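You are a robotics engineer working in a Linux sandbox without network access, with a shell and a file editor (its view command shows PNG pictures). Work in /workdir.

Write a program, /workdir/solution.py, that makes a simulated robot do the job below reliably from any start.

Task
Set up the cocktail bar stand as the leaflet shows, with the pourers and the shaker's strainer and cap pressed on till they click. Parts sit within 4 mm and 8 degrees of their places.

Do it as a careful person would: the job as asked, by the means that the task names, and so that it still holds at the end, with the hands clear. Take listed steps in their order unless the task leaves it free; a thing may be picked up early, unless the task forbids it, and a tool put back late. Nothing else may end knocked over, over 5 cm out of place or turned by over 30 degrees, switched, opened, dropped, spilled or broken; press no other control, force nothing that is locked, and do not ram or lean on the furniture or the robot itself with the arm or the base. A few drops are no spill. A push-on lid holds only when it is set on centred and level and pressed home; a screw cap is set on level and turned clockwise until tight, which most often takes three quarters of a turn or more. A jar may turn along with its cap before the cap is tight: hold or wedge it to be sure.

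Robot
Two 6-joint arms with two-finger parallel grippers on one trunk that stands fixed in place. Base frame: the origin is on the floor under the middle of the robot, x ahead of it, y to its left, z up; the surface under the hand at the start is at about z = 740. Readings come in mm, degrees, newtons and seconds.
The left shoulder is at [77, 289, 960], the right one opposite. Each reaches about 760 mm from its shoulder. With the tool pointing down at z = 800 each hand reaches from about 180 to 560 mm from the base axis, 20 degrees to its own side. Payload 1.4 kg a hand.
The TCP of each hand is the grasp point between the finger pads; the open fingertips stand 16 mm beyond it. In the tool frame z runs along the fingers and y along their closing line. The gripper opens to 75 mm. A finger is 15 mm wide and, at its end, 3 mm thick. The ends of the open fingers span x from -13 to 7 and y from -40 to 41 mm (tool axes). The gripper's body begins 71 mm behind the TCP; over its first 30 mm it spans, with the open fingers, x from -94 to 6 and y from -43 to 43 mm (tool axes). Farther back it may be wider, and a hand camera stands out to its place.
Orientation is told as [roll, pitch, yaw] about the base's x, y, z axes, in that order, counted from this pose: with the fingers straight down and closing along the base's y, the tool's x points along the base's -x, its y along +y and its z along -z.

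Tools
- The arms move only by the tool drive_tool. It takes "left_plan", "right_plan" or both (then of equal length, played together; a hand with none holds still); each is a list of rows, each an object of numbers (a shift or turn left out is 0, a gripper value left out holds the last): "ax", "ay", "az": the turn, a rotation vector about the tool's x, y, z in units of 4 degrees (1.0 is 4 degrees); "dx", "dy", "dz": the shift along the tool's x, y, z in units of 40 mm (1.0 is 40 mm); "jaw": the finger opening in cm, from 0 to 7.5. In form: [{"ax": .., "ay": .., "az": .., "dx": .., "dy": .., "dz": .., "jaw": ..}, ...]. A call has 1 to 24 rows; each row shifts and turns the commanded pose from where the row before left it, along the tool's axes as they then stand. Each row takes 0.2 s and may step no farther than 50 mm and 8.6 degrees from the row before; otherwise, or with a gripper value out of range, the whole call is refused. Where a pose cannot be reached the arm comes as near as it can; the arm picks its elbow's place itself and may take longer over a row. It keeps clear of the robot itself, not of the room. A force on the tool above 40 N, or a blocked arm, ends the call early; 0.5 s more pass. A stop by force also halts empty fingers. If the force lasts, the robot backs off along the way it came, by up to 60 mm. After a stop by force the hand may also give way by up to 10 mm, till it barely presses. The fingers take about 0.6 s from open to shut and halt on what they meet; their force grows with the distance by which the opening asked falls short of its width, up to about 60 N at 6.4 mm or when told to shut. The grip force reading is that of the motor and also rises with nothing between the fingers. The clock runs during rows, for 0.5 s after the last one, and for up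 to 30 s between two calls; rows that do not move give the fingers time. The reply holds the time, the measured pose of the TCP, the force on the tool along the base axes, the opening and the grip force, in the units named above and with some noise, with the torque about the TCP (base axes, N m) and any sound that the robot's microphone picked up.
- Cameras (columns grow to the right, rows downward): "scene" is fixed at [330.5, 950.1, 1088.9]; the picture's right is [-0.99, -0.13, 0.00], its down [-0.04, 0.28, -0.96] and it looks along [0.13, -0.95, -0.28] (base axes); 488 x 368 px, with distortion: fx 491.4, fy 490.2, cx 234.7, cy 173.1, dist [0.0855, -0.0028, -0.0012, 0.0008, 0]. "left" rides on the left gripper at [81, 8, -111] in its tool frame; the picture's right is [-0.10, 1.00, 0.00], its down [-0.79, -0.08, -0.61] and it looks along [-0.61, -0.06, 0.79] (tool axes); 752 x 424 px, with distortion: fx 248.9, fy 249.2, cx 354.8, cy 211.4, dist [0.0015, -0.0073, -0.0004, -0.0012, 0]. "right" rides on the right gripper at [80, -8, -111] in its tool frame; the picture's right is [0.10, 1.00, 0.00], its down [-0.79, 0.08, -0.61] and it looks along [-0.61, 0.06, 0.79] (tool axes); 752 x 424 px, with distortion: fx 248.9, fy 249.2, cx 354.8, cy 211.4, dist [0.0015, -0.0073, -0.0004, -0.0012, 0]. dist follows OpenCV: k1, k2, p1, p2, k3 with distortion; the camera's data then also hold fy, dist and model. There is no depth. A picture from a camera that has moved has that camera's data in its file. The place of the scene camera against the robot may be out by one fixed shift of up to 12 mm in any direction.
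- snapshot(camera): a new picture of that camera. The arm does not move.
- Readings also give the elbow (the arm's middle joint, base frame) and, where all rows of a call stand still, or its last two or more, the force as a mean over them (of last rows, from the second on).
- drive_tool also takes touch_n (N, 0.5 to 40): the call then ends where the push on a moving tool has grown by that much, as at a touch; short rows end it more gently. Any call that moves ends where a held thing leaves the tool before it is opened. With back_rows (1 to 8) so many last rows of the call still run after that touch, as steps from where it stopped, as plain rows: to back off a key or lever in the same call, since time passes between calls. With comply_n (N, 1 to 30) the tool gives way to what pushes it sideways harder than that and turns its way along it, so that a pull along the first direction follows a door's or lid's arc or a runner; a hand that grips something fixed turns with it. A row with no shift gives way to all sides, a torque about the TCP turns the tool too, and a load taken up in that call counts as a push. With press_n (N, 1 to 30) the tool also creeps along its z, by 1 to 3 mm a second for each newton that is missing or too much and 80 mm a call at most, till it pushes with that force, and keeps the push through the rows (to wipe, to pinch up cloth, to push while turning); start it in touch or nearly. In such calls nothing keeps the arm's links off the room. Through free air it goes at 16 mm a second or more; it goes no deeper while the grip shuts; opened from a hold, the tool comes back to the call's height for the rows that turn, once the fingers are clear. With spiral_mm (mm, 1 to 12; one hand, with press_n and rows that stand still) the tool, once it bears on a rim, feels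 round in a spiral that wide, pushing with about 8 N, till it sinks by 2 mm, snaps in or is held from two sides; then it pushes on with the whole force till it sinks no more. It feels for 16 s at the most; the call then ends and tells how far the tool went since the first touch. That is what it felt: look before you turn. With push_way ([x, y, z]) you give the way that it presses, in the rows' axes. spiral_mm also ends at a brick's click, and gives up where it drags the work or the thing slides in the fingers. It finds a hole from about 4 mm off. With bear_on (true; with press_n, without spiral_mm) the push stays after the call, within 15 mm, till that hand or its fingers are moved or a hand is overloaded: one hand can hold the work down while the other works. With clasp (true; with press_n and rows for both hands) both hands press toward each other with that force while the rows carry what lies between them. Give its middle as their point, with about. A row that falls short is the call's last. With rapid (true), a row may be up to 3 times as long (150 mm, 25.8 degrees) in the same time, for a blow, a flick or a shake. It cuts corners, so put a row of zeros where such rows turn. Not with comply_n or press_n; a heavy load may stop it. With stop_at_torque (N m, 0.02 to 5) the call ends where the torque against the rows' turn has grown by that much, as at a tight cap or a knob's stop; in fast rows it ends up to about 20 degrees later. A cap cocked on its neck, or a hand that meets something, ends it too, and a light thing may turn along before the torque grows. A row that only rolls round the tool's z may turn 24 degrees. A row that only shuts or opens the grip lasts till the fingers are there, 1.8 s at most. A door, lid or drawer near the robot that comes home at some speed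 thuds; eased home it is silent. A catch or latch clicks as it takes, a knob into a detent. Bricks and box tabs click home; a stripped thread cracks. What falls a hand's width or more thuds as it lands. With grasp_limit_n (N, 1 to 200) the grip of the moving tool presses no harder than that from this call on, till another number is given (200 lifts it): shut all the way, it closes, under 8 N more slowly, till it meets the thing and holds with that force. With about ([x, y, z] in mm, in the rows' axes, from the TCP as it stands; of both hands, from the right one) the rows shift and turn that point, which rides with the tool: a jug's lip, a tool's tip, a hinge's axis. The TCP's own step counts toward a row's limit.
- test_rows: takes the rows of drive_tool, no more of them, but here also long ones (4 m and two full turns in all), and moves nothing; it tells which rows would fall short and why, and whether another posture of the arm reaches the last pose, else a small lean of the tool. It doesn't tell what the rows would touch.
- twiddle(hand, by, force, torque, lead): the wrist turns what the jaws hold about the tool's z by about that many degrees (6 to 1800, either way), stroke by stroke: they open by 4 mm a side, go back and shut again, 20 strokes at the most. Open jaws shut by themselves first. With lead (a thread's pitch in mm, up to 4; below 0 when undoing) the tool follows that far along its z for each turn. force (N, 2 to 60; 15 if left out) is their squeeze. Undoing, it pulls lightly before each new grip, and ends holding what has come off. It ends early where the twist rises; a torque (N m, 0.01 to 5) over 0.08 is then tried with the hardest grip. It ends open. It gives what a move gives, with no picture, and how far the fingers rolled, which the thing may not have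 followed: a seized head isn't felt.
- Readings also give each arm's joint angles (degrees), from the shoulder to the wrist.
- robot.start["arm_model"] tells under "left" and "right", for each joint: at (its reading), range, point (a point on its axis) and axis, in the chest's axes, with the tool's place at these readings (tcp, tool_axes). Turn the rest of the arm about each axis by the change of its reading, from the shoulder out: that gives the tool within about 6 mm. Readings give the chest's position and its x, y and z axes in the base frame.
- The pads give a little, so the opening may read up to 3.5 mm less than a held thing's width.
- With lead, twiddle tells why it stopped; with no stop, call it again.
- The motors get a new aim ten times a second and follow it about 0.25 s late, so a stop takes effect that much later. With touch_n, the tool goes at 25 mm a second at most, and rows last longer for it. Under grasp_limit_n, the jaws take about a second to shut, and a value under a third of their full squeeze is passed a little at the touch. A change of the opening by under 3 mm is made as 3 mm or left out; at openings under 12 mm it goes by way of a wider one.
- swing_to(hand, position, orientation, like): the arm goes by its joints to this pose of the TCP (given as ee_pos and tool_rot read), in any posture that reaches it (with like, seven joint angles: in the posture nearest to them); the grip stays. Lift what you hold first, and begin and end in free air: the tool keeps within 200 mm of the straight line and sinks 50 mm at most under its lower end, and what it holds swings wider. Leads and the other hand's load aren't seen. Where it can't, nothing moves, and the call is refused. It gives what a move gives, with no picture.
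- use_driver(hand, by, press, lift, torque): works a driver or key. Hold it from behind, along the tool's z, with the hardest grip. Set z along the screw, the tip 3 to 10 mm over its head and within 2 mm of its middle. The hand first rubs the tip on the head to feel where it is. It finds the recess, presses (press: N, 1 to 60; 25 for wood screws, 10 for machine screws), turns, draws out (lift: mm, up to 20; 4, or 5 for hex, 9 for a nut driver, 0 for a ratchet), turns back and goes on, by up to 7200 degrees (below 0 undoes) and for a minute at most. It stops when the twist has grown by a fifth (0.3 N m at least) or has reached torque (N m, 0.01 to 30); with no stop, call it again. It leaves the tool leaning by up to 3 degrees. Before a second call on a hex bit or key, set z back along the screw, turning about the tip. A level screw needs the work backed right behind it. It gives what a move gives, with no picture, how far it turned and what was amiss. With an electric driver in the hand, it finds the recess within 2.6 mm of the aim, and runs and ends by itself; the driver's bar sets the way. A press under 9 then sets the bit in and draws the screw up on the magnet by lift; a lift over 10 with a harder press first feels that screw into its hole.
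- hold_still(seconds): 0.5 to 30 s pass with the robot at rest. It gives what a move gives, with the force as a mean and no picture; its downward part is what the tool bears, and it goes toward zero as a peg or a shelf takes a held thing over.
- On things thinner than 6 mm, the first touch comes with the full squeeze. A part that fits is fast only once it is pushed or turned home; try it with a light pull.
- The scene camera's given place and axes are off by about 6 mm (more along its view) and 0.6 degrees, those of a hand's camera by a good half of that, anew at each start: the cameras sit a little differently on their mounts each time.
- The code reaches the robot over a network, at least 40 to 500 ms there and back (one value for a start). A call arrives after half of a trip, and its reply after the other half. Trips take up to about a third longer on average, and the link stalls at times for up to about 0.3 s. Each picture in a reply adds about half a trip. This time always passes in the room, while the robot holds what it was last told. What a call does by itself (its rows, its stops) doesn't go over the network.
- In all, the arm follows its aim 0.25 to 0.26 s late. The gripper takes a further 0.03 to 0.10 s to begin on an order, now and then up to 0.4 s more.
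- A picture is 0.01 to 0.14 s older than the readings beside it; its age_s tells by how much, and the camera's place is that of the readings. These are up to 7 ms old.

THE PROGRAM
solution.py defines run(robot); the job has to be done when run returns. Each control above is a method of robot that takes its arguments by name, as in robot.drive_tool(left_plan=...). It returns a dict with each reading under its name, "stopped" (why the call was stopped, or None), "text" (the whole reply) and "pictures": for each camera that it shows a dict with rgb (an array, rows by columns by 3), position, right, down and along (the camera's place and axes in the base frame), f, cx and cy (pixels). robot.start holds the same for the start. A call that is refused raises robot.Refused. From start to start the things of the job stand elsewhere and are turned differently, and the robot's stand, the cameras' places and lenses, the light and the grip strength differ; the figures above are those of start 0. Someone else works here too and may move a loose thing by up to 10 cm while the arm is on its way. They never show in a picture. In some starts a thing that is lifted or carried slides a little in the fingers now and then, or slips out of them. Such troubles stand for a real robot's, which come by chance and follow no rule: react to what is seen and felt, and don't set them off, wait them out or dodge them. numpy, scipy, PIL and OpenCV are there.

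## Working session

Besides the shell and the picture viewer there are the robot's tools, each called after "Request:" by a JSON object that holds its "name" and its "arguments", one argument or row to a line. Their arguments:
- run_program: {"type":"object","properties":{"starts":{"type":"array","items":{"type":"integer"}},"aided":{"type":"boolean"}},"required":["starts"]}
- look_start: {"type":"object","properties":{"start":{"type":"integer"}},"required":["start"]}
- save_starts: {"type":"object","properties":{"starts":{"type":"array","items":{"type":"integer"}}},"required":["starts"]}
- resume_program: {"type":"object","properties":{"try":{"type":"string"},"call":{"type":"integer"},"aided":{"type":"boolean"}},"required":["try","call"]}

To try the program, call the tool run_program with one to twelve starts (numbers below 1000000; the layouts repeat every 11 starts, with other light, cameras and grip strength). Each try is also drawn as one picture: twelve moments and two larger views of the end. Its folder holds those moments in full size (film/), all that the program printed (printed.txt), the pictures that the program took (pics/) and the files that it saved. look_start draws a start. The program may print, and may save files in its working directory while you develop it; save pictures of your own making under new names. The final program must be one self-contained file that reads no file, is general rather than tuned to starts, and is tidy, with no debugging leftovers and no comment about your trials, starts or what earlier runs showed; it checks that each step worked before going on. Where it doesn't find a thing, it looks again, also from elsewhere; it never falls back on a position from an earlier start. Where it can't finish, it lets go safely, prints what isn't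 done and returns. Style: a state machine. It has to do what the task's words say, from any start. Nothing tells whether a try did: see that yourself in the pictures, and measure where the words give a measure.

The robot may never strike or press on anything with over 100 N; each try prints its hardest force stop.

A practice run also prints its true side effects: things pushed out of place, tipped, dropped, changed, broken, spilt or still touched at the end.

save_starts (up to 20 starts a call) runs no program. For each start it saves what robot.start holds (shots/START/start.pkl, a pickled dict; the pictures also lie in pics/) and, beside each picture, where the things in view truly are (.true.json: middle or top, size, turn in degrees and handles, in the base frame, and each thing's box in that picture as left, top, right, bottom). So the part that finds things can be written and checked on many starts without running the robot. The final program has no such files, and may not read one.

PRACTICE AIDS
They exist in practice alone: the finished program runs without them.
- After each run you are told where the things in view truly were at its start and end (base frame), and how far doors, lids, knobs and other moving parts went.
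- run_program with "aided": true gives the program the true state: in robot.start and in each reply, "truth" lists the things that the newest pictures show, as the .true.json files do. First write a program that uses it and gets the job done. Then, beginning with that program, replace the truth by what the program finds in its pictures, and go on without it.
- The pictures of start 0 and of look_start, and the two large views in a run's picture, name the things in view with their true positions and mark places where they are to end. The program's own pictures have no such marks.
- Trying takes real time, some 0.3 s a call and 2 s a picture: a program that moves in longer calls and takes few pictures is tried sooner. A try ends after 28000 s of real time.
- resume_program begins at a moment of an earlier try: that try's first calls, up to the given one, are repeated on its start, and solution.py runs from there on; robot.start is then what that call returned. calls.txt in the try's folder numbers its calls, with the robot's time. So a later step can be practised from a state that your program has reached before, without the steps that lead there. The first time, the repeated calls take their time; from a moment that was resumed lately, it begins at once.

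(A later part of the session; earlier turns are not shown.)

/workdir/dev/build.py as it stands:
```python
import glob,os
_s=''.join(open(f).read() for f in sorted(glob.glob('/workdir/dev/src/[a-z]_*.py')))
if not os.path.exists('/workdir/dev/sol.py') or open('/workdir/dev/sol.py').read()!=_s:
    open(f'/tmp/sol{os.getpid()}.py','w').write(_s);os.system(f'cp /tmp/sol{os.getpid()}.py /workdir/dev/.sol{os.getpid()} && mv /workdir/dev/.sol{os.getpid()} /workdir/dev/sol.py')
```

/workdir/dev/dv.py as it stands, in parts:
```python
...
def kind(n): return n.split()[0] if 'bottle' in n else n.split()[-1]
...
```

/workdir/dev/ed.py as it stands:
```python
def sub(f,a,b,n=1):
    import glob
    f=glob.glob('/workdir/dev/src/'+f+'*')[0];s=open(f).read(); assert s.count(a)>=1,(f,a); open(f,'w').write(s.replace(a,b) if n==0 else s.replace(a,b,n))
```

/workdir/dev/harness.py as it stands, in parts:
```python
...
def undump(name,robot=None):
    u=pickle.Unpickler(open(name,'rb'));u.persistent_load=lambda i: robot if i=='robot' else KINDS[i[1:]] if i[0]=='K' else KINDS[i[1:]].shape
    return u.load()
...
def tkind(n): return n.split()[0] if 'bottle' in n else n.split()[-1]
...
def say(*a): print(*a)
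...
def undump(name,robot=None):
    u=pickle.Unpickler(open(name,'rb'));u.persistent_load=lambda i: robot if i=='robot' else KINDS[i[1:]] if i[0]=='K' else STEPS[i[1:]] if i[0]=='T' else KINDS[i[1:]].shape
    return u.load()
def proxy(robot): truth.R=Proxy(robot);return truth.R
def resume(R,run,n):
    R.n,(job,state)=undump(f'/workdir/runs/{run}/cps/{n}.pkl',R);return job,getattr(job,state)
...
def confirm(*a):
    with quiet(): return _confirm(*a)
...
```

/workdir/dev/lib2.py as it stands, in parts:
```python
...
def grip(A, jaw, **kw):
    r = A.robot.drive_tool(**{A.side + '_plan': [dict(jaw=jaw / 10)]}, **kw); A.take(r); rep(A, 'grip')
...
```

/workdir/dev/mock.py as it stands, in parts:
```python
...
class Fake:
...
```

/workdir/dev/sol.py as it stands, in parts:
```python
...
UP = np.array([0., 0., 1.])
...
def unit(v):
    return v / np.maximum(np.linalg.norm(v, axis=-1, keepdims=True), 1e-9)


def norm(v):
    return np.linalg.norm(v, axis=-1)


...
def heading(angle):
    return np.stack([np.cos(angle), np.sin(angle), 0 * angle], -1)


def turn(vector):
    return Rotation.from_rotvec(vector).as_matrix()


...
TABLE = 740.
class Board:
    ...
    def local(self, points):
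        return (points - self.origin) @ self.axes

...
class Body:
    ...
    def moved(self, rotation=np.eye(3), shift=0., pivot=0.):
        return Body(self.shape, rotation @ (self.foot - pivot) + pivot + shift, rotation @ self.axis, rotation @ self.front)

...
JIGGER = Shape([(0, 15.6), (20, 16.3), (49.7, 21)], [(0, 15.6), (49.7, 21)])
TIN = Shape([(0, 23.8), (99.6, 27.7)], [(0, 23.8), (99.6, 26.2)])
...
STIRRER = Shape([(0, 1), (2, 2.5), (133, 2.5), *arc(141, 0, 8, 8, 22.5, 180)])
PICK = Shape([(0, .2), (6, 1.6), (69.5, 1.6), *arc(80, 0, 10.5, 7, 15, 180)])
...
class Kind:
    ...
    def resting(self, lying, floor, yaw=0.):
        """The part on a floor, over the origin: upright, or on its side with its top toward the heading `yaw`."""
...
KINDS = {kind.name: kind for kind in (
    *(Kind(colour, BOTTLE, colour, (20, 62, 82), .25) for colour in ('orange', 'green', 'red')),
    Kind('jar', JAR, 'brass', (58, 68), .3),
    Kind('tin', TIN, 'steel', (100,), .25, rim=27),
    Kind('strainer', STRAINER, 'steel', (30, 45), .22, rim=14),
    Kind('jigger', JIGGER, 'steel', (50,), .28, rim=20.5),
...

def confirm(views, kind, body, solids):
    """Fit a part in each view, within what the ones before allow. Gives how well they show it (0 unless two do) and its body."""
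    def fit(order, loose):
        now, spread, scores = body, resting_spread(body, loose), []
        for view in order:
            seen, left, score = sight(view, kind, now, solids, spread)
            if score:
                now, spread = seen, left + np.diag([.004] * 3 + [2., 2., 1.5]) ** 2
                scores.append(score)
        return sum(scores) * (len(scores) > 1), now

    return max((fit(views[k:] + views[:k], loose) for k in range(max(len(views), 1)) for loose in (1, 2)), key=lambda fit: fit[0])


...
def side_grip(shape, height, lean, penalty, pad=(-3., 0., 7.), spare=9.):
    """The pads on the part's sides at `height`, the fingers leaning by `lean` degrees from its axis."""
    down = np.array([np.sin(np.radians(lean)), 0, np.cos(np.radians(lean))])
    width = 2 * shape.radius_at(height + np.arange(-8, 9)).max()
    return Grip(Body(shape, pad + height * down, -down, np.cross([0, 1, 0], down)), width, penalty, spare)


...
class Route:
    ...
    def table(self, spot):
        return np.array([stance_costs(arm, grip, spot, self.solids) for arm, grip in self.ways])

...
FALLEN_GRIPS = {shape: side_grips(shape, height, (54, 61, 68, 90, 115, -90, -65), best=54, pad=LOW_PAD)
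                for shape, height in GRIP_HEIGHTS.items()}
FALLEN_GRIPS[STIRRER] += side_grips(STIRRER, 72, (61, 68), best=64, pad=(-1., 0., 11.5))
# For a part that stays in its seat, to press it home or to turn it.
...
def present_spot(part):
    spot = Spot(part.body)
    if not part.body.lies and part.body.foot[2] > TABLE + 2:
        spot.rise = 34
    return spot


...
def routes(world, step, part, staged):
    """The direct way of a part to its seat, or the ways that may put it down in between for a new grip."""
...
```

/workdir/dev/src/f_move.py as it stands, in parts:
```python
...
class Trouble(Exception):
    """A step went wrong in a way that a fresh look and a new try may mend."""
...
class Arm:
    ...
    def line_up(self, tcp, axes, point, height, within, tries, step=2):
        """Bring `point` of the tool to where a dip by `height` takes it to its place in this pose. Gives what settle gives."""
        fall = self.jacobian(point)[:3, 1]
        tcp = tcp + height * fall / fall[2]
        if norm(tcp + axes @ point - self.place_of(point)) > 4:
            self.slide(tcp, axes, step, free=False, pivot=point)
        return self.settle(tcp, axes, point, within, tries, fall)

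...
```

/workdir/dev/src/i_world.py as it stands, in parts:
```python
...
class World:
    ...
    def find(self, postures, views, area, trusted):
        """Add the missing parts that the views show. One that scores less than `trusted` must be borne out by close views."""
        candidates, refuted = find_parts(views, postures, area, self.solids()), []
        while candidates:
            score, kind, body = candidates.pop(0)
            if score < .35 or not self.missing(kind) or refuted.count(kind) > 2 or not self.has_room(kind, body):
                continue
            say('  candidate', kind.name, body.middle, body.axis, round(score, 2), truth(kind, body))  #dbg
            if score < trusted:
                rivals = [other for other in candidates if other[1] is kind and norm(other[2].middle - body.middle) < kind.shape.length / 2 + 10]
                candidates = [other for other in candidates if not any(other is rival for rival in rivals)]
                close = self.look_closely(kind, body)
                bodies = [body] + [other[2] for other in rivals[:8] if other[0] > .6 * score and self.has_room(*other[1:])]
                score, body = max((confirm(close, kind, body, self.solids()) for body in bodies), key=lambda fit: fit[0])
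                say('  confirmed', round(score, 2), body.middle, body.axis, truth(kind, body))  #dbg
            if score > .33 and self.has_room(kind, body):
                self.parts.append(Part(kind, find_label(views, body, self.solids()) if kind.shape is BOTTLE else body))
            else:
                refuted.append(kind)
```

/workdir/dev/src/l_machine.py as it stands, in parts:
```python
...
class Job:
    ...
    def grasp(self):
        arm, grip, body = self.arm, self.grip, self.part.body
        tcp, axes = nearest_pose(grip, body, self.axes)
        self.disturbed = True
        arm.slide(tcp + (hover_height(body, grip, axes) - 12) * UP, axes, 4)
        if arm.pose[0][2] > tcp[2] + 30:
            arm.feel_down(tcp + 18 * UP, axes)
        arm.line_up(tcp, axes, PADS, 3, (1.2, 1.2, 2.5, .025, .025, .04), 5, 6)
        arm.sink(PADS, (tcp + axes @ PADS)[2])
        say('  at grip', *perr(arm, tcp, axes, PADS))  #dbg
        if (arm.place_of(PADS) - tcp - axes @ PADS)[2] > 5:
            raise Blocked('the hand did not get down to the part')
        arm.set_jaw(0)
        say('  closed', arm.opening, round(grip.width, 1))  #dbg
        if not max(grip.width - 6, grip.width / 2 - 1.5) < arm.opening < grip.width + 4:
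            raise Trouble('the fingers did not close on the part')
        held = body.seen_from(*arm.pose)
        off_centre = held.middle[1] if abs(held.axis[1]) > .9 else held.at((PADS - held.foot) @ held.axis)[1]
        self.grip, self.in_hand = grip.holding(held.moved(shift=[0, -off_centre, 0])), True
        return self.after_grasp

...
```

```bash
cd /workdir/dev; cat > t6.py <<'E'
"""flip test on stored close views"""
from harness import *
import glob,re
sol.say=lambda *a:0;sol.keep=lambda *a,**k:0
def views_near(run,kind,mid):
    out={}
    for f in sorted(glob.glob(f'/workdir/runs/{run}/views/*_sight_{kind}.pkl')):
        v=undump(f)
        if norm(v.was.middle-mid)<45 and v.was.lies and v.call not in out: out[v.call]=v
    return list(out.values())
cases=[('043_start32','orange',[320.4,327.3,756.6],[.5,.9,.1]),('043_start27','red',[666.1,146,757.6],[-.2,-1,0]),('043_start29','tin',[598.1,57.4,770.1],[0,1,0]),
('043_start13','tin',[305.5,76.1,761.6],[.2,-1,0]),('043_start14','muddler',[490.2,-70.2,778.3],[1,-.1,0]),('043_start14','muddler',[522.8,143.5,752.3],[.3,-.9,.1]),('043_start14','jar',[308.7,-75.1,760],[-.7,-.7,0]),('043_start20','strainer',[689.4,245.9,761.4],[.9,.1,-.4])]
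for run,k,mid,ax in cases:
    V=views_near(run,k,np.array(mid))[:3];kind=KINDS[k]
    print(run,k,len(V),[v.call for v in V])
    if len(V)<2: continue
    floor=770 if mid[2]>775 else TABLE
    yaw=np.arctan2(ax[1],ax[0])
    for flip in (0,1):
        b=kind.resting(True,floor,yaw+flip*np.pi);b=b.moved(shift=(mid-b.middle)*[1,1,0])
        r=[]
        for s in (-24,-12,0,12,24):
            t=time.time();sc,bb=confirm(V,kind,b.moved(shift=s*heading(yaw)),V[0].solids);r.append((round(sc,2),(bb.middle-mid).round().astype(int).tolist()))
        print('  ',flip,r,round(time.time()-t,1))
    T=[t for t in V[0].truth or [] if tkind(t['name'])==k];print('   truth',[(np.array(t['centre'])-mid).round().tolist() for t in T],[t['yaw'] for t in T])
E
python3 build.py; ./py t6.py
```

```text
043_start32 orange 2 [136, 138]Traceback (most recent call last):
  File "/workdir/dev/t6.py", line 23, in <module>
    t=time.time();sc,bb=confirm(V,kind,b.moved(shift=s*heading(yaw)),V[0].solids);r.append((round(sc,2),(bb.middle-mid).round().astype(int).tolist()))
                        ~~~~~~~^^^^^^^^^^^^^^^^^^^^^^^^^^^^^^^^^^^^^^^^^^^^^^^^^^
  File "/workdir/dev/harness.py", line 85, in confirm
    with quiet(): return _confirm(*a)
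                         ~~~~~~~~^^^^
  File "/workdir/dev/sol.py", line 994, in confirm
    return max((fit(views[k:] + views[:k], loose) for k in range(max(len(views), 1)) for loose in (1, 2)), key=lambda fit: fit[0])
  File "/workdir/dev/sol.py", line 994, in <genexpr>
    return max((fit(views[k:] + views[:k], loose) for k in range(max(len(views), 1)) for loose in (1, 2)), key=lambda fit: fit[0])
                ~~~^^^^^^^^^^^^^^^^^^^^^^^^^^^^^^
  File "/workdir/dev/sol.py", line 988, in fit
    seen, left, score = sight(view, kind, now, solids, spread)
                        ~~~~~^^^^^^^^^^^^^^^^^^^^^^^^^^^^^^^^^
  File "/workdir/dev/sol.py", line 978, in sight
    say('    sight', seen.middle - body.middle, ang(seen.axes @ body.axes.T), round(score, 2), truth(kind, seen))  #dbg
                                                                                               ~~~~~^^^^^^^^^^^^
  File "/workdir/dev/harness.py", line 49, in truth
    L=[t for t in truth.R.last_truth or [] if tkind(t['name'])==kind.name]
                  ^^^^^^^
AttributeError: 'function' object has no attribute 'R'
```

```bash
cd /workdir/dev; sed -i 's/^sol.say=lambda \*a:0;/sol.truth=lambda *a:0;sol.say=lambda *a:0;/' t6.py; ./py t6.py
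```

```text
043_start32 orange 2 [136, 138]
   0 [(np.float64(0.8), [-17, -20, 3]), (np.float64(0.89), [-2, 2, 0]), (np.float64(0.88), [-2, 2, -1]), (np.float64(0.88), [-2, 2, 0]), (np.float64(0.88), [-2, 2, -1])] 0.2
   1 [(np.float64(1.66), [-18, -23, 0]), (np.float64(1.65), [-18, -23, -1]), (np.float64(0.69), [-9, -11, 3]), (np.float64(0.66), [-8, -9, 0]), (np.float64(0.37), [2, 8, 3])] 0.2
   truth [[-15.0, -24.0, 2.0]] [-34.0]
043_start27 red 2 [215, 217]
   0 [(np.float64(1.25), [-1, -1, 0]), (np.float64(1.2), [-1, -1, 1]), (np.float64(1.25), [-1, -1, 1]), (np.float64(1.3), [0, -2, -1]), (np.float64(1.31), [0, -1, 0])] 0.3
   1 [(np.float64(0.53), [3, 29, 3]), (np.float64(0.37), [-3, 2, 0]), (np.float64(0.37), [-3, 2, 1]), (np.float64(0.39), [0, 4, 0]), (np.float64(0.33), [-3, 2, 2])] 0.3
   truth [[6.0, 8.0, 1.0]] [172.0]
043_start29 tin 3 [643, 651, 660]
   0 [(np.float64(0.93), [10, 2, -8]), (np.float64(0.91), [8, 4, -7]), (np.float64(0.93), [9, 2, -8]), (np.float64(0.92), [10, 4, -8]), (np.float64(0.91), [8, 4, -7])] 0.6
   1 [(np.float64(0.51), [50, -15, 3]), (np.float64(0.78), [-1, 6, 2]), (np.float64(0.78), [5, 3, -4]), (np.float64(0.78), [-2, 6, 3]), (np.float64(0.77), [-3, 6, 3])] 0.5
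   truth [[10.0, 2.0, -4.0]] [7.0]
043_start13 tin 0 []
043_start14 muddler 1 [1086]
043_start14 muddler 0 []
043_start14 jar 2 [927, 931]
   0 [(np.float64(0.74), [-1, -3, 3]), (np.float64(0.74), [-1, -3, 3]), (np.float64(0.75), [0, -3, 5]), (np.float64(0.75), [0, -3, 5]), (np.float64(0.74), [-1, -3, 2])] 0.2
   1 [(np.float64(0.0), [8, 7, 3]), (np.float64(0.57), [1, 1, 2]), (np.float64(0.57), [0, 2, -1]), (np.float64(0.57), [0, -2, 2]), (np.float64(0.57), [0, -2, 2])] 0.2
   truth [[-7.0, 2.0, 3.0]] [-41.0]
043_start20 strainer 3 [753, 762, 772]
   0 [(0, [-24, -3, 5]), (np.float64(0.62), [6, 2, 3]), (np.float64(0.65), [7, 0, 0]), (np.float64(0.72), [9, -3, -2]), (np.float64(0.6), [3, -2, 2])] 0.4
   1 [(np.float64(0.37), [-22, 3, 4]), (np.float64(0.37), [-22, 3, 4]), (np.float64(0.33), [-21, -1, 2]), (np.float64(0.33), [-16, -1, -2]), (np.float64(0.23), [22, 31, 2])] 0.4
   truth [[-3.0, -15.0, 1.0]] [156.0]
```

```bash
cd /workdir/runs; grep -n -B1 "cost inf" 043_*/printed.txt | grep -v "^--" | cut -c1-150 | awk 'NR<=400' | grep -B1 "cost inf" | grep -v "^--" | paste - - | awk '{print $1,$2,$3,$4,$5,$6,$7,$8}' | awk -F'[-:]' '!s[$1 substr($0,length($0)-22,12)]++' | head -20; grep -h "closed .* 54.8" 0[34]*/printed.txt | awk '{print $2}' | sort -n | tr '\n' ' '
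```

```text
043_start14/printed.txt-1088-[1515 3009s] plan 043_start14/printed.txt:1089:pick 4 cost inf left
043_start14/printed.txt-1095-[1526 3040s] plan 043_start14/printed.txt:1096:pick 4 cost inf left
043_start14/printed.txt-1102-[1533 3067s] plan 043_start14/printed.txt:1103:pick 4 cost inf left
043_start14/printed.txt-1109-[1544 3095s] plan 043_start14/printed.txt:1110:pick 4 cost inf left
043_start14/printed.txt-1116-[1553 3122s] plan 043_start14/printed.txt:1117:pick 4 cost inf left
043_start14/printed.txt-1123-[1564 3154s] plan 043_start14/printed.txt:1124:pick 4 cost inf left
043_start20/printed.txt-510-[753 1643s] plan 043_start20/printed.txt:511:strainer cost inf left axis
043_start27/printed.txt-876-[1116 2307s] plan 043_start27/printed.txt:877:pick 4 cost inf left
043_start27/printed.txt-883-[1125 2339s] plan 043_start27/printed.txt:884:pick 4 cost inf left
043_start27/printed.txt-890-[1135 2361s] plan 043_start27/printed.txt:891:pick 4 cost inf left
043_start27/printed.txt-897-[1144 2384s] plan 043_start27/printed.txt:898:pick 4 cost inf left
043_start27/printed.txt-904-[1157 2423s] plan 043_start27/printed.txt:905:pick 4 cost inf left
043_start27/printed.txt-911-[1168 2452s] plan 043_start27/printed.txt:912:pick 4 cost inf left
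043_start27/printed.txt-918-[1177 2474s] plan 043_start27/printed.txt:919:pick 4 cost inf left
043_start27/printed.txt-925-[1188 2503s] plan 043_start27/printed.txt:926:pick 4 cost inf left
043_start27/printed.txt-932-[1199 2534s] plan 043_start27/printed.txt:933:pick 4 cost inf left
043_start29/printed.txt-507-[643 1266s] plan 043_start29/printed.txt:508:tin cost inf left axis
47.5 47.5 47.7 47.7 48.2 48.2 48.2 53.2 53.5 53.5 53.8 54.0 54.0 54.1 54.1 54.1 54.2 54.2 54.2 54.2 54.2 54.2 54.2 54.3 54.3 54.3 54.3 54.4 58.0 58.5 58.5 58.5 
```

```bash
cd /workdir/dev; cat > t7.py <<'E'
from harness import *
import mock
sol.say=lambda *a:0
for run,n,lay in (('043_start14',1515,3),('043_start27',1116,5),('043_start29',643,7),('043_start20',753,9)):
    R=proxy(mock.Fake(lay));job,state=resume(R,run,n);w=job.world;step=job.step
    part=[p for p in w.parts if p.kind is step.kind and not p.seat][0]
    print(run,step.name,part.body.middle,part.body.axis,'stand local',w.stand.local(part.body.middle))
    t=time.time();route=routes(w,step,part,True);tab=route.table(present_spot(part))
    print('  pick',tab.min(1).round(),'\n  onward',route.in_hand.min(1).round(),round(time.time()-t,1))
E
./py t7.py
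```

```text
043_start14 pick 4 [430.1 -83.9 774.9] [0.9 0.4 0.1] stand local [-28.1 -81.3   4.9]
  pick [inf inf inf inf inf inf inf inf inf inf inf inf inf inf inf inf inf inf inf inf inf inf inf inf inf inf] 
  onward [ 4.  2.  2.  2.  3.  3.  3.  3.  5. 24. 37. 25. 12.  5.  4.  2.  3.  3.  3.  2.  3.  6. 24. 37. 25.  9.] 7.8
043_start27 pick 4 [423.9 209.3 773.9] [0.7 0.7 0.1] stand local [-70.1  66.1   3.9]
  pick [inf inf inf inf inf inf inf inf inf inf inf inf inf inf inf inf inf inf inf inf inf inf inf inf inf inf] 
  onward [ 3.  2.  2.  2.  3.  3.  2.  3.  4. 23. 36. 23. 31. inf inf inf inf  4.  4.  3.  3.  3. 23. 35. 24. 22.] 7.5
043_start29 tin [598.1  57.4 770.1] [-0.  1. -0.] stand local [99.5  6.9  0.1]
  pick [inf inf inf inf inf inf inf inf inf inf inf inf inf inf inf inf inf inf inf inf inf inf inf inf inf inf inf inf inf inf inf inf] 
  onward [13. 12. 12. 11. 11. 11.  2.  3.  3.  2.  2.  2. 13. 14. 15. 15.  6.  7. 11. 11.  3.  1.  1.  2.  3.  1.  1.  2. 13. 14. 15.  7.] 8.1
043_start20 strainer [689.4 245.9 761.4] [ 0.9  0.1 -0.4] stand local [191.3 143.4  -8.6]
  pick [inf inf inf inf inf inf inf inf inf inf inf inf inf inf inf inf inf inf inf inf inf inf inf inf inf inf inf inf inf inf] 
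  onward [13. 12. 11. 11. 11.  4.  2.  3.  2.  2.  2. 22. 23. 20.  7. 13. 12. 11. 11. 11.  3.  2.  3.  2.  2.  2. 20. 20. 23.  9.] 7.6
```

```bash
cd /workdir/dev; cat > e9.py <<'E'
from ed import sub
sub('k','''FALLEN_GRIPS[STIRRER] +=''','''FALLEN_GRIPS[PICK] += [side_grip(PICK, height, lean, 9, (-1., 0., 13.), 7) for height in (12, 50) for lean in (61, 90, 119, -90, -61)]
FALLEN_GRIPS[STIRRER] +=''')
sub('e','''def confirm(views, kind, body, solids):''','''def other_ways(body):
    """A fallen part may also lie farther along, or end for end."""
    along = body.shape.length * unit(body.axis * [1, 1, 0])
    return [body.moved(turn(angle * UP), share * along, body.middle) for angle in (0, np.pi) for share in (-.25, 0, .25)]


def confirm(views, kind, body, solids):''')
sub('i','''                score, body = max((confirm(close''','''                bodies += other_ways(body) if body.lies and kind.shape.stands else []
                score, body = max((confirm(close''')
sub('l','''        if not max(grip.width - 6, grip.width / 2 - 1.5) < arm.opening < grip.width + 4:
            raise''','''        if body.lies and body.shape in (TIN, JIGGER) and arm.opening > 25 and abs(arm.opening + 1 - grip.width) > 3:
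            self.part.body = body.moved(turn(np.pi * UP), 0, body.middle)
            raise Trouble('the part lies the other way round')
        if not max(grip.width - 6, grip.width / 2 - 1.5) < arm.opening < grip.width + 4:
            raise''')
E
./py e9.py; python3 build.py; ./py t7.py; cd ../runs; grep -B4 "closed 58.* 54.8" 0[34]*/printed.txt | cut -c1-150 | head -12
```

```text
043_start14 pick 4 [430.1 -83.9 774.9] [0.9 0.4 0.1] stand local [-28.1 -81.3   4.9]
  pick [inf inf inf inf inf inf inf inf inf inf inf inf inf inf inf inf 31. inf inf inf inf inf inf inf inf inf inf inf inf inf inf inf inf inf inf inf inf inf inf inf inf inf
 inf inf inf inf] 
  onward [ 4.  2.  2.  2.  3.  3.  3.  3.  5. 24. 37. 25. 12. 47. 39. inf 38. 53.  6. 26. 37. 26. 12.  5.  4.  2.  3.  3.  3.  2.  3.  6. 24. 37. 25.  9. 47. 39. inf 38. 53.  6.
 26. 37. 26. 11.] 14.5
043_start27 pick 4 [423.9 209.3 773.9] [0.7 0.7 0.1] stand local [-70.1  66.1   3.9]
  pick [inf inf inf inf inf inf inf inf inf inf inf inf inf inf 10.  8. 10. inf inf 51. 28. 26. inf inf inf inf inf inf inf inf inf inf inf inf inf inf inf inf  8. inf inf inf
 inf 44. inf inf] 
  onward [ 3.  2.  2.  2.  3.  3.  2.  3.  4. 23. 36. 23. 31. 46. 37. inf 37. 52.  6. 24. 36. 24. 30. inf inf inf inf  4.  4.  3.  3.  3. 23. 35. 24. 22. 45. 37. inf 36. 53.  8.
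 24. 35. 24. 22.] 14.0
043_start29 tin [598.1  57.4 770.1] [-0.  1. -0.] stand local [99.5  6.9  0.1]
  pick [inf inf inf inf inf inf inf inf inf inf inf inf inf inf inf inf inf inf inf inf inf inf inf inf inf inf inf inf inf inf inf inf] 
  onward [13. 12. 12. 11. 11. 11.  2.  3.  3.  2.  2.  2. 13. 14. 15. 15.  6.  7. 11. 11.  3.  1.  1.  2.  3.  1.  1.  2. 13. 14. 15.  7.] 7.9
043_start20 strainer [689.4 245.9 761.4] [ 0.9  0.1 -0.4] stand local [191.3 143.4  -8.6]
  pick [inf inf inf inf inf inf inf inf inf inf inf inf inf inf inf inf inf inf inf inf inf inf inf inf inf inf inf inf inf inf] 
  onward [13. 12. 11. 11. 11.  4.  2.  3.  2.  2.  2. 22. 23. 20.  7. 13. 12. 11. 11. 11.  3.  2.  3.  2.  2.  2. 20. 20. 23.  9.] 7.2
038_start10/printed.txt-[1609 2918s] approach
038_start10/printed.txt-    sight [-0.8  0.8 -0. ] [ 0. -0.  0.] 0.27 T[3, 0, 0] z[758.0, 858.0] tilt0 yaw4.0
038_start10/printed.txt-[1613 2959s] grasp
038_start10/printed.txt-  at grip [-0.6 -0.  -1.6] [ 0.   0.3 -0.2]
038_start10/printed.txt:  closed 58.5 54.8
--
038_start2/printed.txt-[1066 2115s] approach
038_start2/printed.txt-    sight [-2.   1.9 -0. ] [ 0. -0. -0.] 0.27 T[-1, 0, 0] z[758.0, 858.0] tilt0 yaw152.0
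038_start2/printed.txt-[1068 2149s] grasp
038_start2/printed.txt-  at grip [-1.  -0.6 -3. ] [-0.   0.6 -0.2]
038_start2/printed.txt:  closed 58.0 54.8
--
```

```bash
cd /workdir/dev; python3 - <<'E'
from ed import sub
sub('k','for height in (12, 50) for lean in (61, 90, 119, -90, -61)]','for height in (12, 40) for lean in (61, 90, 119, -90)]')
sub('l',"        left = arm.line_up(start, axes[0]","        arm.line_up(start, axes[0]")
sub('l',"say('  touch', round(left, 1), 'way'","say('  touch', 'way'")
E
python3 build.py; timeout 550 ./py mock.py 036_start3 65 3 0.004 2>&1 | cut -c1-220 | tail -40
```

```text
jar 555 plan approach grasp lift carry insert lower release inspect choose
stirrer 587 plan approach grasp lift carry sight_tip peck lower release inspect choose
muddler 613 plan approach grasp lift carry insert lower release inspect choose
pick 1 647 plan approach grasp lift carry sight_tip peck lower release inspect choose
pick 2 682 plan approach grasp lift carry sight_tip peck lower release inspect choose
pick 3 718 plan approach grasp lift carry sight_tip peck lower release inspect choose
pick 4 752 plan approach grasp lift carry sight_tip peck lower release inspect choose
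None 765 review choose
jigger 771 make_sure choose
stirrer 778 make_sure choose
green 784 make_sure choose
tin 793 make_sure choose
pick 3 800 make_sure choose
red 806 make_sure choose
pick 4 813 make_sure choose
muddler 819 make_sure choose
pick 1 826 make_sure choose
pick 2 833 make_sure choose
jar 839 make_sure choose
orange 848 make_sure choose
orange 852 check_label choose
green 871 check_label approach grasp twist release inspect choose
green 891 check_label approach grasp twist release inspect choose
green 896 check_label choose
red 915 check_label approach grasp twist release inspect choose
red 920 check_label choose
None 931 review choose
jigger 939 make_sure choose
stirrer 945 make_sure choose
green 952 make_sure choose
tin 959 make_sure choose
pick 3 967 make_sure choose
red 973 make_sure choose
pick 4 979 make_sure choose
muddler 986 make_sure choose
pick 1 992 make_sure choose
pick 2 999 make_sure choose
jar 1006 make_sure choose
orange 1012 make_sure choose
The stand is set up.
```

```bash
cd /workdir/dev; cat src/a_kin.py src/c_view.py src/d_calib.py; cat build.py
```

```text
import contextlib
import copy
import itertools

import cv2
import numpy as np
from scipy.spatial import ConvexHull
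from scipy.spatial.transform import Rotation

cv2.setNumThreads(1)
RNG = np.random.default_rng(0)
UP = np.array([0., 0., 1.])

# ---------------------------------------------------------------- the arms' geometry (mm, radians)

SIGN = {'left': 1, 'right': -1}
UPPER_ARM, FOREARM, FOREARM_BEND, WRIST = 264., 252.26, np.radians(13.76), 74.
WRIST_TO_TCP = np.array([44., 0., 166.3])
JOINT_LOW = np.radians([-148, -88, 2, -88, -88, -118])
JOINT_HIGH = np.radians([148, 118, 175, 88, 88, 118])
FINGERS_DOWN = np.diag([-1., 1., -1.])


def unit(v):
    return v / np.maximum(np.linalg.norm(v, axis=-1, keepdims=True), 1e-9)


def norm(v):
    return np.linalg.norm(v, axis=-1)


def dot(a, b):
    return (a * b).sum(-1)


def wrap(angle):
    return (angle + np.pi) % (2 * np.pi) - np.pi


def heading(angle):
    return np.stack([np.cos(angle), np.sin(angle), 0 * angle], -1)


def turn(vector):
    return Rotation.from_rotvec(vector).as_matrix()


def turn_of(matrix):
    return Rotation.from_matrix(matrix).as_rotvec()


def apply(matrices, vectors):
    return np.einsum('...ij,...j->...i', matrices, vectors)


def tool_axes(yaw, lean):
    """The tool closing level, its fingers leaning from straight down toward the heading `yaw`."""
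    ahead, lean = heading(np.asarray(yaw, float)), np.asarray(lean, float)[..., None]
    z = np.sin(lean) * ahead - np.cos(lean) * UP
    y = np.cross(UP, ahead) + 0 * z
    return np.stack([np.cross(y, z), y, z], -1)


def arm_base(side):
    return np.array([60., 300. * SIGN[side], 960.])


def forward(side, q):
    """TCP, tool axes and the places of elbow, forearm end and wrist motor for joint angles q[..., 6]."""
    out = heading(q[..., 0])
    across = np.cross(UP, out)
    a = np.moveaxis(q, -1, 0)[..., None]

    def way(pitch):
        return np.sin(pitch) * out + np.cos(pitch) * UP

    pitch = a[1] + a[2] + a[3]
    elbow = arm_base(side) + 20 * out + UPPER_ARM * way(a[1])
    forearm = elbow + FOREARM * way(a[1] + a[2] - FOREARM_BEND)
    wrist = forearm + WRIST * way(pitch)
    z = np.cos(a[4]) * way(pitch) + np.sin(a[4]) * across
    y = np.cos(a[5]) * (np.cos(a[4]) * across - np.sin(a[4]) * way(pitch)) + np.sin(a[5]) * way(pitch - np.pi / 2)
    axes = np.stack([np.cross(y, z), y, z], -1)
    return wrist + axes @ WRIST_TO_TCP, axes, np.stack([elbow, forearm, wrist + 65 * way(pitch - np.pi / 2)], -2)


def inverse(side, tcp, axes):
    """Joint angles for tool poses; NaN where they are out of reach."""
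    wrist = tcp - axes @ WRIST_TO_TCP - arm_base(side)
    azimuth = np.arctan2(wrist[..., 1], wrist[..., 0])
    out = heading(azimuth)
    across = np.cross(UP, out)
    y, z = axes[..., 1], axes[..., 2]
    swing = np.arcsin(np.clip(dot(z, across), -1, 1))
    pitch = np.arctan2(dot(z, out), z[..., 2]) % (2 * np.pi)
    r = dot(wrist, out) - 20 - WRIST * np.sin(pitch)
    h = wrist[..., 2] - WRIST * np.cos(pitch)
    cos = (r * r + h * h - UPPER_ARM ** 2 - FOREARM ** 2) / (2 * UPPER_ARM * FOREARM)
    bend = np.arccos(np.where(np.abs(cos) <= 1, cos, np.nan))
    shoulder = np.arctan2(r, h) - np.arctan2(FOREARM * np.sin(bend), UPPER_ARM + FOREARM * cos)
    s, c = np.sin(pitch)[..., None], np.cos(pitch)[..., None]
    level = np.cos(swing)[..., None] * across - np.sin(swing)[..., None] * (s * out + c * UP)
    roll = np.arctan2(dot(y, s * UP - c * out), dot(y, level))
    elbow = bend + FOREARM_BEND
    return np.stack([azimuth, shoulder, elbow, pitch - shoulder - elbow, swing, roll], -1)


def joint_room(q):
    """Degrees to the nearest joint limit, or thirds of the mm left to reach out; negative when out of reach."""
    stretch = (UPPER_ARM + FOREARM) * (np.cos(.1) - np.cos((q[..., 2] - FOREARM_BEND) / 2)) / 3
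    return np.nan_to_num(np.minimum(np.degrees(np.minimum(q - JOINT_LOW, JOINT_HIGH - q).min(-1)), stretch), nan=-99.)


def gravity_torque(side, q):
    """Rough torque of the arm's own weight on each joint, N m."""
    tcp, axes, links = forward(side, q[..., None, :] + 1e-4 * np.eye(7, 6))
    height = 1.1 * links[..., 0, 2] + .95 * links[..., 1, 2] + 1.2 * (tcp + axes @ [-38., 0., -120.])[..., 2]
    return 9.81e-3 * (height[..., 6:] - height[..., :6]) / 1e-4


# ---------------------------------------------------------------- pictures and edge fitting

EDGE_NOISE = .7
HUES = np.array([[1 / 3, 1 / 3, 1 / 3], [1.6, -1.6, 0], [.5, .5, -1]]).T


def sample(image, pixels):
    flat = pixels.reshape(-1, 2).astype(np.float32)
    padded = np.pad(flat, ((0, -len(flat) % 256), (0, 0))).reshape(-1, 256, 2)
    values = cv2.remap(image, padded, None, cv2.INTER_LINEAR)
    return values.reshape(padded.shape[0] * 256, -1)[:len(flat)].reshape(*pixels.shape[:-1], -1)


def edge_field(contrast, faint=.035):
    """Edge strength, from 0 to 1, times (cos, sin) of twice the gradient's angle."""
    light = 8 * (cv2.blur(contrast[..., 0], (7, 7))[..., None] + .3)
    gx, gy = cv2.Sobel(contrast, -1, 1, 0) / light, cv2.Sobel(contrast, -1, 0, 1) / light
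    field = np.dstack([(gx * gx - gy * gy).sum(2), 2 * (gx * gy).sum(2)])
    return field / (norm(field)[..., None] + faint ** 2)


class View:
    """A picture of a hand's camera, with the best estimate of where the camera was."""

    def __init__(self, picture, side, joints, opening):
        self.rgb = np.ascontiguousarray(picture['rgb'][..., :3])
        self.focal = np.array([picture['f'], picture.get('fy', picture['f'])])
        self.centre = np.array([picture['cx'], picture['cy']])
        self.lens = np.array(picture.get('dist', np.zeros(5)))
        self.side, self.joints, self.opening = side, joints, opening
        self.eye = self.axes = self.free = self.wood = None
        self.cache = {}

    def like(self, rgb):
        """Another picture of the same camera, with nothing masked."""
        other = copy.copy(self)
        other.rgb, other.free, other.cache = rgb, np.ones_like(self.free), {}
        return other

    def pixels(self, local):
        xy = local[..., :2] / np.maximum(local[..., 2:], 1.)
        x, y = xy[..., 0], xy[..., 1]
        r2 = np.minimum(x * x + y * y, 4.)
        k1, k2, p1, p2, k3 = self.lens
        gain = 1 + r2 * (k1 + r2 * (k2 + r2 * k3))
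        return self.centre + self.focal * np.stack([x * gain + 2 * p1 * x * y + p2 * (r2 + 2 * x * x),
                                                    y * gain + 2 * p2 * x * y + p1 * (r2 + 2 * y * y)], -1)

    def project(self, points):
        return self.pixels((points - self.eye) @ self.axes)

    def mask_hand(self, mount_place, mount_axes):
        free = np.zeros(self.rgb.shape[:2], np.uint8)
        free[1:-1, 1:-1] = 1
        for piece in hand_outline(self.opening):
            corners = self.pixels((piece - mount_place) @ mount_axes)
            cv2.fillConvexPoly(free, cv2.convexHull(corners.round().astype(np.int32)), 0)
        self.free = cv2.erode(free, np.ones((7, 7), np.uint8))

    def shows(self, points):
        column, row = np.moveaxis(self.project(points).round(), -1, 0)
        height, width = self.free.shape
        inside = self.free[row.clip(0, height - 1).astype(int), column.clip(0, width - 1).astype(int)] > 0
        return inside & (unit(points - self.eye) @ self.axes[:, 2] > .4)

    def learn_wood(self):
        """The table's colour in this picture; all other colours are told against it."""
        grid = np.mgrid[200:700:20, -500:560:20, TABLE:TABLE + 1].reshape(3, -1).T
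        seen = self.shows(grid)
        colours = (sample(self.rgb, self.project(grid[seen])) if seen.sum() > 30 else self.rgb[::8, ::8].reshape(-1, 3)) + 1.
        colours = colours[colours.sum(1) >= np.percentile(colours.sum(1), 35)]
        self.wood = np.median(colours, 0)

    def contrast(self):
        """Brightness, and the two ways in which a colour can differ from the table's, weighted for edges."""
        if 'contrast' not in self.cache:
            self.cache['contrast'] = cv2.GaussianBlur(cv2.transform(self.rgb.astype(np.float32), HUES.T / self.wood), (0, 0), .6)
        return self.cache['contrast']

    def likeness(self, colour):
        """How much each pixel looks like one of the COLOURS, from 0 to 1."""
        if colour not in self.cache:
            image = self.contrast()
            hue = image[..., 1:] / (image[..., :1] + .1)
            *centre, wide, high = COLOURS[colour]
            match = np.exp(-.5 * (((hue - np.float32(centre)) / np.float32([wide, high])) ** 2).sum(2))
            self.cache[colour] = cv2.GaussianBlur(match / (match + .25) * 1.25 * self.free, (0, 0), 1.2)
        return self.cache[colour]

    def colour_fill(self, body, colour, against):
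        """How well a colour shows just inside a body's outline, less `against` times how well just outside."""
        if colour == 'steel':
            return .25
        mask, band, (height, radius) = np.zeros_like(self.free), np.ones((15, 15), np.uint8), body.shape.profile.T
        rings = self.project(body.at(height)[:, None] + radius[:, None, None] * heading(np.arange(24) * np.pi / 12) @ body.axes.T)
        for pair in zip(rings, rings[1:]):
            cv2.fillConvexPoly(mask, cv2.convexHull(np.vstack(pair).round().astype(np.int32)), 1)
        inside, outside = (mask - cv2.erode(mask, band)) * self.free, (cv2.dilate(mask, band) - mask) * self.free
        return (self.likeness(colour) * (inside / (inside.sum() + 30) - against * outside / (outside.sum() + 30))).sum()

    def edge_field(self, blur):
        if 'field' not in self.cache:
            self.cache['field'] = edge_field(self.contrast()) * self.free[..., None]
        if blur not in self.cache:
            self.cache[blur] = cv2.GaussianBlur(self.cache['field'], (0, 0), blur)
        return self.cache[blur]

    def normals(self, points, ways):
        along = unit(self.project(points + .05 * ways) - self.project(points))
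        return along[..., ::-1] * [1, -1]

    def motion(self, points, pivot):
        """How the points' pixels move with a turn about `pivot` and a shift of what they lie on."""
        shift = np.stack([self.project(points + .01 * step) - self.project(points) for step in np.eye(3)], -1) / .01
        return np.concatenate([np.cross((points - pivot)[:, None], shift), shift], -1)


def doubled(normals):
    x, y = normals[..., 0], normals[..., 1]
    return np.stack([x * x - y * y, 2 * x * y], -1)


def search_edges(view, points, ways, pivot, spread, blurs):
    """The turn and shift, drawn from the covariance `spread`, that best lays the edges on the picture's."""
    pixels, motion = view.project(points), view.motion(points, pivot)
    wanted = doubled(view.normals(points, ways))
    mean, now = np.zeros(6), spread
    for k, blur in enumerate(blurs):
        twists = RNG.multivariate_normal(mean, now, 400 if k else 1200, method='eigh')
        moved = pixels + (twists @ motion.reshape(-1, 6).T).reshape(len(twists), -1, 2)
        score = np.einsum('tpc,pc->t', sample(view.edge_field(blur), moved), wanted)
        best = twists[np.argsort(-score)[:12]]
        mean = best[:4].mean(0)
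        now = np.cov(best.T) + spread * .1 ** (1 + .5 * k)
    return mean


def refine_edges(view, points, ways, pivot, spread, start, widths=(1.6, 1.1, .8, .6, .5, .5)):
    """Fit edges to a fraction of a pixel. Gives the twist, what the picture tells of it, and the share found."""
    normals = view.normals(points, ways)
    slope = np.einsum('pc,pck->pk', normals, view.motion(points, pivot))
    offsets = np.arange(-6, 6.1, .5)
    lines = sample(view.contrast(), view.project(points)[:, None] + offsets[:, None] * normals[:, None])
    strength = norm(lines[:, 2:] - lines[:, :-2]) / (lines[..., 0].mean(1, keepdims=True) + .3)
    before, here, after = strength[:, :-2], strength[:, 1:-1], strength[:, 2:]
    places = offsets[2:-2] + .25 * (before - after) / np.minimum(before - 2 * here + after, -1e-6)
    peaks = np.where((here > before) & (here >= after), here ** 2 / (here ** 2 + .04 ** 2), 0)
    prior, twist = np.linalg.inv(spread), np.zeros(6)
    for width in widths:
        pull = peaks / (1 + ((places - (slope @ twist)[:, None]) / width) ** 2) ** 2
        nearest = pull.argmax(1)[:, None]
        weight, target = np.take_along_axis(pull, nearest, 1), np.take_along_axis(places, nearest, 1)
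        weighted = slope * weight / (EDGE_NOISE * width / widths[-1]) ** 2
        information = weighted.T @ slope
        twist = np.linalg.solve(information + prior, (weighted.T @ target)[:, 0] - prior @ start)
    return twist, information, float(weight.mean())


def fit_edges(view, edges, pivot, spread, blurs=(), rounds=2):
    """Fit a rigid thing. `edges(rotation, shift)` gives its visible edges after that move about `pivot`."""
    twist, information, found = np.zeros(6), np.zeros((6, 6)), 0.
    stages = [blurs[:3], blurs[3:]] if len(blurs) > 3 else [blurs] * bool(blurs)
    for k, stage in enumerate(stages + [None] * rounds):
        points, ways = edges(turn(twist[:3]), twist[3:])
        if len(points) < 8:
            return np.zeros(6), np.zeros((6, 6)), 0.
        if stage:
            step = search_edges(view, points, ways, pivot + twist[3:], spread * .1 ** k, stage)
        else:
            step, information, found = refine_edges(view, points, ways, pivot + twist[3:], spread, twist)
        twist = np.r_[turn_of(turn(step[:3]) @ turn(twist[:3])), twist[3:] + step[3:]]
    return twist, information, found


# ---------------------------------------------------------------- where the hands truly are

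def camera_mount(start, side):
    """The camera's place and axes in the tool's frame, as the robot tells them."""
    picture = start['pictures'][side]
    tool = read_axes(start[f'{side}_tool_rot'])
    return tool.T @ (np.array(picture['position']) - start[f'{side}_ee_pos']), tool.T @ picture_axes(picture)


def read_axes(roll_pitch_yaw):
    return Rotation.from_euler('xyz', roll_pitch_yaw, degrees=True).as_matrix() @ FINGERS_DOWN


def picture_axes(picture):
    return Rotation.from_matrix(np.array([picture['right'], picture['down'], picture['along']]).T).as_matrix()


class Calibration:
    """Each joint's offset and the stand's place, fitted to all sightings of the stand."""

    # Per arm: six joint offsets, the hand's twist and the base's tilt; then the hand's and the base's shift.
    PRIOR = np.r_[np.radians([0, -.2, .65, 0, 0, 0, 0, -.65, 0, 0, -.4, 0]), .8, 0, -.9, 0, 0, 0]
    SPREAD = np.r_[np.radians([1., .5, .6, 2., 2., 2.5, .2, .2, .2, .3, .3, .01]), .8, .8, 1., 8, 5, 3]
    FIRST = {'left': 3, 'right': 21}
    SAG = np.radians([0, .04, 0, .55, .3, 0])
    WIND_UP = np.array([.5, .1, .07, .1, .04, .09])
    PLAY = np.radians([.08, .06, .06, .1, .12, .12])

    def __init__(self, start, stand):
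        self.stand = stand
        self.told_mount = {side: camera_mount(start, side) for side in SIGN}
        self.mount = dict(self.told_mount)
        self.prior = np.r_[500., 0., 0., self.PRIOR, self.PRIOR]
        self.spread = np.r_[30., 30., .03, self.SPREAD, self.SPREAD]
        self.state, self.covariance = self.prior.copy(), np.diag(self.spread ** 2)
        self.sightings = {side: [] for side in SIGN}

    def flexed(self, side, read, lag=0.):
        """The read angles with what gravity and the motors' pull (command less reading) add to them."""
        return read + self.SAG * gravity_torque(side, read) - np.clip(self.WIND_UP * lag, -.004, .004)

    def errors(self, side, state=None):
        """Joint offsets, the hand's turn and shift, and the base's turn and shift."""
        values = (self.state if state is None else state)[self.FIRST[side]:]
        return values[:6], turn(values[6:9]), values[12:15], turn(values[9:12]), values[15:18]

    def tool(self, side, flexed, state=None):
        offsets, twist, hand_shift, tilt, base_shift = self.errors(side, state)
        tcp, axes, _ = forward(side, flexed + offsets)
        return (tcp + axes @ hand_shift - arm_base(side)) @ tilt.T + arm_base(side) + base_shift, tilt @ axes @ twist

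    def joints_for(self, side, tcp, axes):
        """The readings at which the tool truly has this pose."""
        offsets, twist, hand_shift, tilt, base_shift = self.errors(side)
        axes = tilt.T @ axes @ twist.T
        tcp = (tcp - base_shift - arm_base(side)) @ tilt + arm_base(side) - axes @ hand_shift
        flexed = inverse(side, tcp, axes) - offsets
        return 2 * flexed - self.flexed(side, flexed)

    def camera(self, side, flexed, state=None):
        tcp, axes = self.tool(side, flexed, state)
        return tcp + axes @ self.mount[side][0], axes @ self.mount[side][1]

    def pose_view(self, view):
        view.eye, view.axes = self.camera(view.side, view.joints)

    def fit_mount(self, views):
        """The open fingers, which stand still in all of a camera's pictures, show how the camera sits."""
        first = views[0]
        still = first.like(np.sort([view.rgb for view in views], axis=0)[len(views) * 2 // 3])
        still.eye, still.axes = self.told_mount[first.side]
        points, ways = finger_edges(first.opening)
        twist, _, found = fit_edges(still, lambda rotation, shift: ((points - still.eye) @ rotation.T + still.eye + shift,
                                                                    ways @ rotation.T),
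                                    still.eye, np.diag([.004] * 3 + [3.5] * 3) ** 2, (3, 2, 1.2))
        if found > .4:
            back = turn(-twist[:3])
            self.mount[first.side] = still.eye - back @ twist[3:], back @ still.axes
        return found > .4

    def misfit(self, side, joints, seen_place, seen_axes, state):
        """Turn and shift from the stand's modelled place to where each sighting puts it."""
        eye, axes = self.camera(side, joints, state)
        place = eye + np.einsum('nij,nj->ni', axes, seen_place)
        return np.c_[turn_of(axes @ seen_axes @ turn(-state[2] * UP)), place - [*state[:2], self.stand.origin[2]]]

    def linearise(self, side, *sighting):
        first, size = self.FIRST[side], len(self.state)
        misfit = self.misfit(side, *sighting, self.state)
        slope = np.zeros((len(misfit), 6, size))
        for k in (0, 1, 2, *range(first, first + len(self.PRIOR))):
            slope[..., k] = (self.misfit(side, *sighting, self.state + 1e-5 * np.eye(size)[k]) - misfit) / 1e-5
        play = slope[..., first:first + 6] * self.PLAY
        return misfit, slope, play @ play.transpose(0, 2, 1) + np.diag([.001] * 3 + [.3] * 3) ** 2

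    def doubt(self, view):
        """Covariance of the stand's place as this view will find it."""
        seen = view.axes.T @ (self.stand.origin - view.eye), view.axes.T @ self.stand.axes
        _, slope, play = self.linearise(view.side, view.joints[None], seen[0][None], seen[1][None])
        return slope[0] @ self.covariance @ slope[0].T + play[0]

    def add(self, view, twist, information):
        seen = view.axes.T @ (self.stand.origin + twist[3:] - view.eye), view.axes.T @ turn(twist[:3]) @ self.stand.axes
        self.sightings[view.side].append((view.joints, *seen, information))

    def update(self, rounds=2):
        for _ in range(rounds):
            normal, pull = np.diag(self.spread ** -2.), (self.prior - self.state) / self.spread ** 2
            for side, sightings in self.sightings.items():
                if sightings:
                    *sighting, information = map(np.array, zip(*sightings))
                    misfit, slope, play = self.linearise(side, *sighting)
                    weight = np.linalg.solve(np.eye(6) + information @ play, information)
                    weight /= np.sqrt(1 + np.einsum('ni,nij,nj->n', misfit, weight, misfit) / 12)[:, None, None]
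                    normal += np.einsum('nik,nil->kl', slope, weight @ slope)
                    pull -= np.einsum('nik,ni->k', weight @ slope, misfit)
            self.covariance = np.linalg.inv(normal)
            self.state = self.state + self.covariance @ pull
        self.stand.put(*self.state[:3])

    def guess_stand(self, views):
        """The stand is the dark oblong on the table."""
        grid = np.mgrid[200:800:5, -500:500:5, 0:1][..., 0].transpose(1, 2, 0) + [0, 0, TABLE + self.stand.thickness]
        total = sum(view.shows(grid) * np.clip(1 - (sample(view.rgb, view.project(grid)) / view.wood)[..., 1], -.1, .5)
                    for view in views)
        dark = (total / (1. + sum(view.shows(grid) for view in views))).astype(np.float32)
        patch = np.mgrid[-200:205:5, -200:205:5, 0:1][..., 0].transpose(1, 2, 0)
        best = -np.inf
        for yaw in np.radians(np.arange(-40, 41, 10)):
            outside = (np.abs(patch @ turn(yaw * UP))[..., :2] - self.stand.half).max(-1)
            kernel = (outside < 0) - .7 * ((outside > 5) & (outside < 35))
            score = cv2.filter2D(dark, -1, kernel.astype(np.float32))[25:-10, 20:-20]
            if score.max() > best:
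                best = score.max()
                self.prior[:3] = *grid[25:-10, 20:-20][np.unravel_index(score.argmax(), score.shape)][:2], yaw
        self.state[:3] = self.prior[:3]
        self.stand.put(*self.prior[:3])

    def fit_stand(self, view, riders=(), others=()):
        """Fit the stand together with the parts that ride on it; `others` only hide it. Gives what fit_edges gives."""
        group, pivot = [self.stand, *riders], self.stand.origin

        def edges(rotation, shift):
            eye, pieces = (view.eye - pivot - shift) @ rotation + pivot, []
            for solid in group:
                points, ways = solid.edges(eye)
                moved = (points - pivot) @ rotation.T + pivot + shift
                good = view.shows(moved) & (norm(points - eye) < 600)
                if solid is self.stand:
                    good &= unit(points - eye)[:, 2] < -.3
                good[good] = ~hidden_by([other for other in group if other is not solid], eye, points[good])
                good[good] = ~hidden_by(others, view.eye, moved[good])
                pieces.append((moved[good], ways[good] @ rotation.T))
            return map(np.vstack, zip(*pieces))

        points, _ = edges(np.eye(3), np.zeros(3))
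        if len(points) < 60:
            return np.zeros(6), np.zeros((6, 6)), 0.
        spread = 2 * self.doubt(view)
        motion = view.motion(points, pivot)
        slip = np.sqrt(((motion @ spread) * motion).sum() / len(points))
        return fit_edges(view, edges, pivot, spread, (7, 5, 4, 3, 2, 1.2) if slip > 8 else (3, 2, 1.2) if slip > 3 else (1.5, 1.2))
import glob,os
_s=''.join(open(f).read() for f in sorted(glob.glob('/workdir/dev/src/[a-z]_*.py')))
if not os.path.exists('/workdir/dev/sol.py') or open('/workdir/dev/sol.py').read()!=_s:
    open(f'/tmp/sol{os.getpid()}.py','w').write(_s);os.system(f'cp /tmp/sol{os.getpid()}.py /workdir/dev/.sol{os.getpid()} && mv /workdir/dev/.sol{os.getpid()} /workdir/dev/sol.py')
```

```bash
cd /workdir/runs; grep -h "TROUBLE" 040_*/printed.txt 043_*/printed.txt | sed -E 's/TROUBLE (orange |green |red )?(pourer)/pourer/; s/TROUBLE //; s/stopped in row [0-9]+ \([a-z]+ hand\)//; s/pick [0-9]/pick/' | cut -c1-90 | sort | uniq -c | sort -rn | head -30; grep -c "no room" 04[03]_*/printed.txt; grep -h "^setbacks" 040_*/printed.txt
```

```text
     17 pourer: there is no room to work the part in
     15 pick: no arm can take the part
      8 tin: no arm can take the part
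      8 strainer: no arm can take the part
      7 tin: the fingers did not close on the part
      6 pourer: the fingers did not close on the part
      6 pourer: no arm can take the part
      6 orange: the label does not come to the front
      5 pourer: the part is not where it was
      5 cap: : the arm was blocked (hand on something outside); the commanded pose is now the meas
      4 pourer: the part is lost
      4 pourer: the hand did not get down to the part
      4 pick: forced drop
      4 cap: the hand did not get down to the part
      3 stirrer: the part was not found
      3 orange: the part is not where it was
      2 tin: the part is lost
      2 tin: forced drop
      2 strainer: : the arm was blocked; the commanded pose is now the measured one
      2 stirrer: the fingers did not close on the part
      2 pourer: forced drop
      2 pourer: : the held thing left the tool; the commanded pose is now the measured one
      2 muddler: the part is not where it was
      2 muddler: forced drop
      2 jar: forced drop
      2 cap: the part is lost
      2 cap: forced drop
      1 tin: the part is not where it was
      1 strainer: the hand did not get down to the part
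      1 strainer: forced drop
040_start1/printed.txt:0
040_start16/printed.txt:1
040_start18/printed.txt:0
040_start21/printed.txt:2
040_start8/printed.txt:1
040_start9/printed.txt:1
043_start13/printed.txt:4
043_start14/printed.txt:4
043_start20/printed.txt:1
043_start27/printed.txt:0
043_start29/printed.txt:2
043_start32/printed.txt:1
setbacks {'red pourer': 1, 'strainer': 1} calls 1117 clock 1971.4
setbacks {'orange pourer': 1, 'cap': 3} calls 1319 clock 2566.4
setbacks {'red pourer': 9, 'tin': 2, 'stirrer': 11} calls 1445 clock 2712.7
setbacks {'green pourer': 4, 'red pourer': 1, 'strainer': 1, 'cap': 3, 'stirrer': 2} calls 1438 clock 2526.9
setbacks {'red pourer': 1, 'pick 2': 1} calls 2136 clock 3749.8
setbacks {'red pourer': 1, 'strainer': 1, 'cap': 1} calls 1204 clock 2369.8
```

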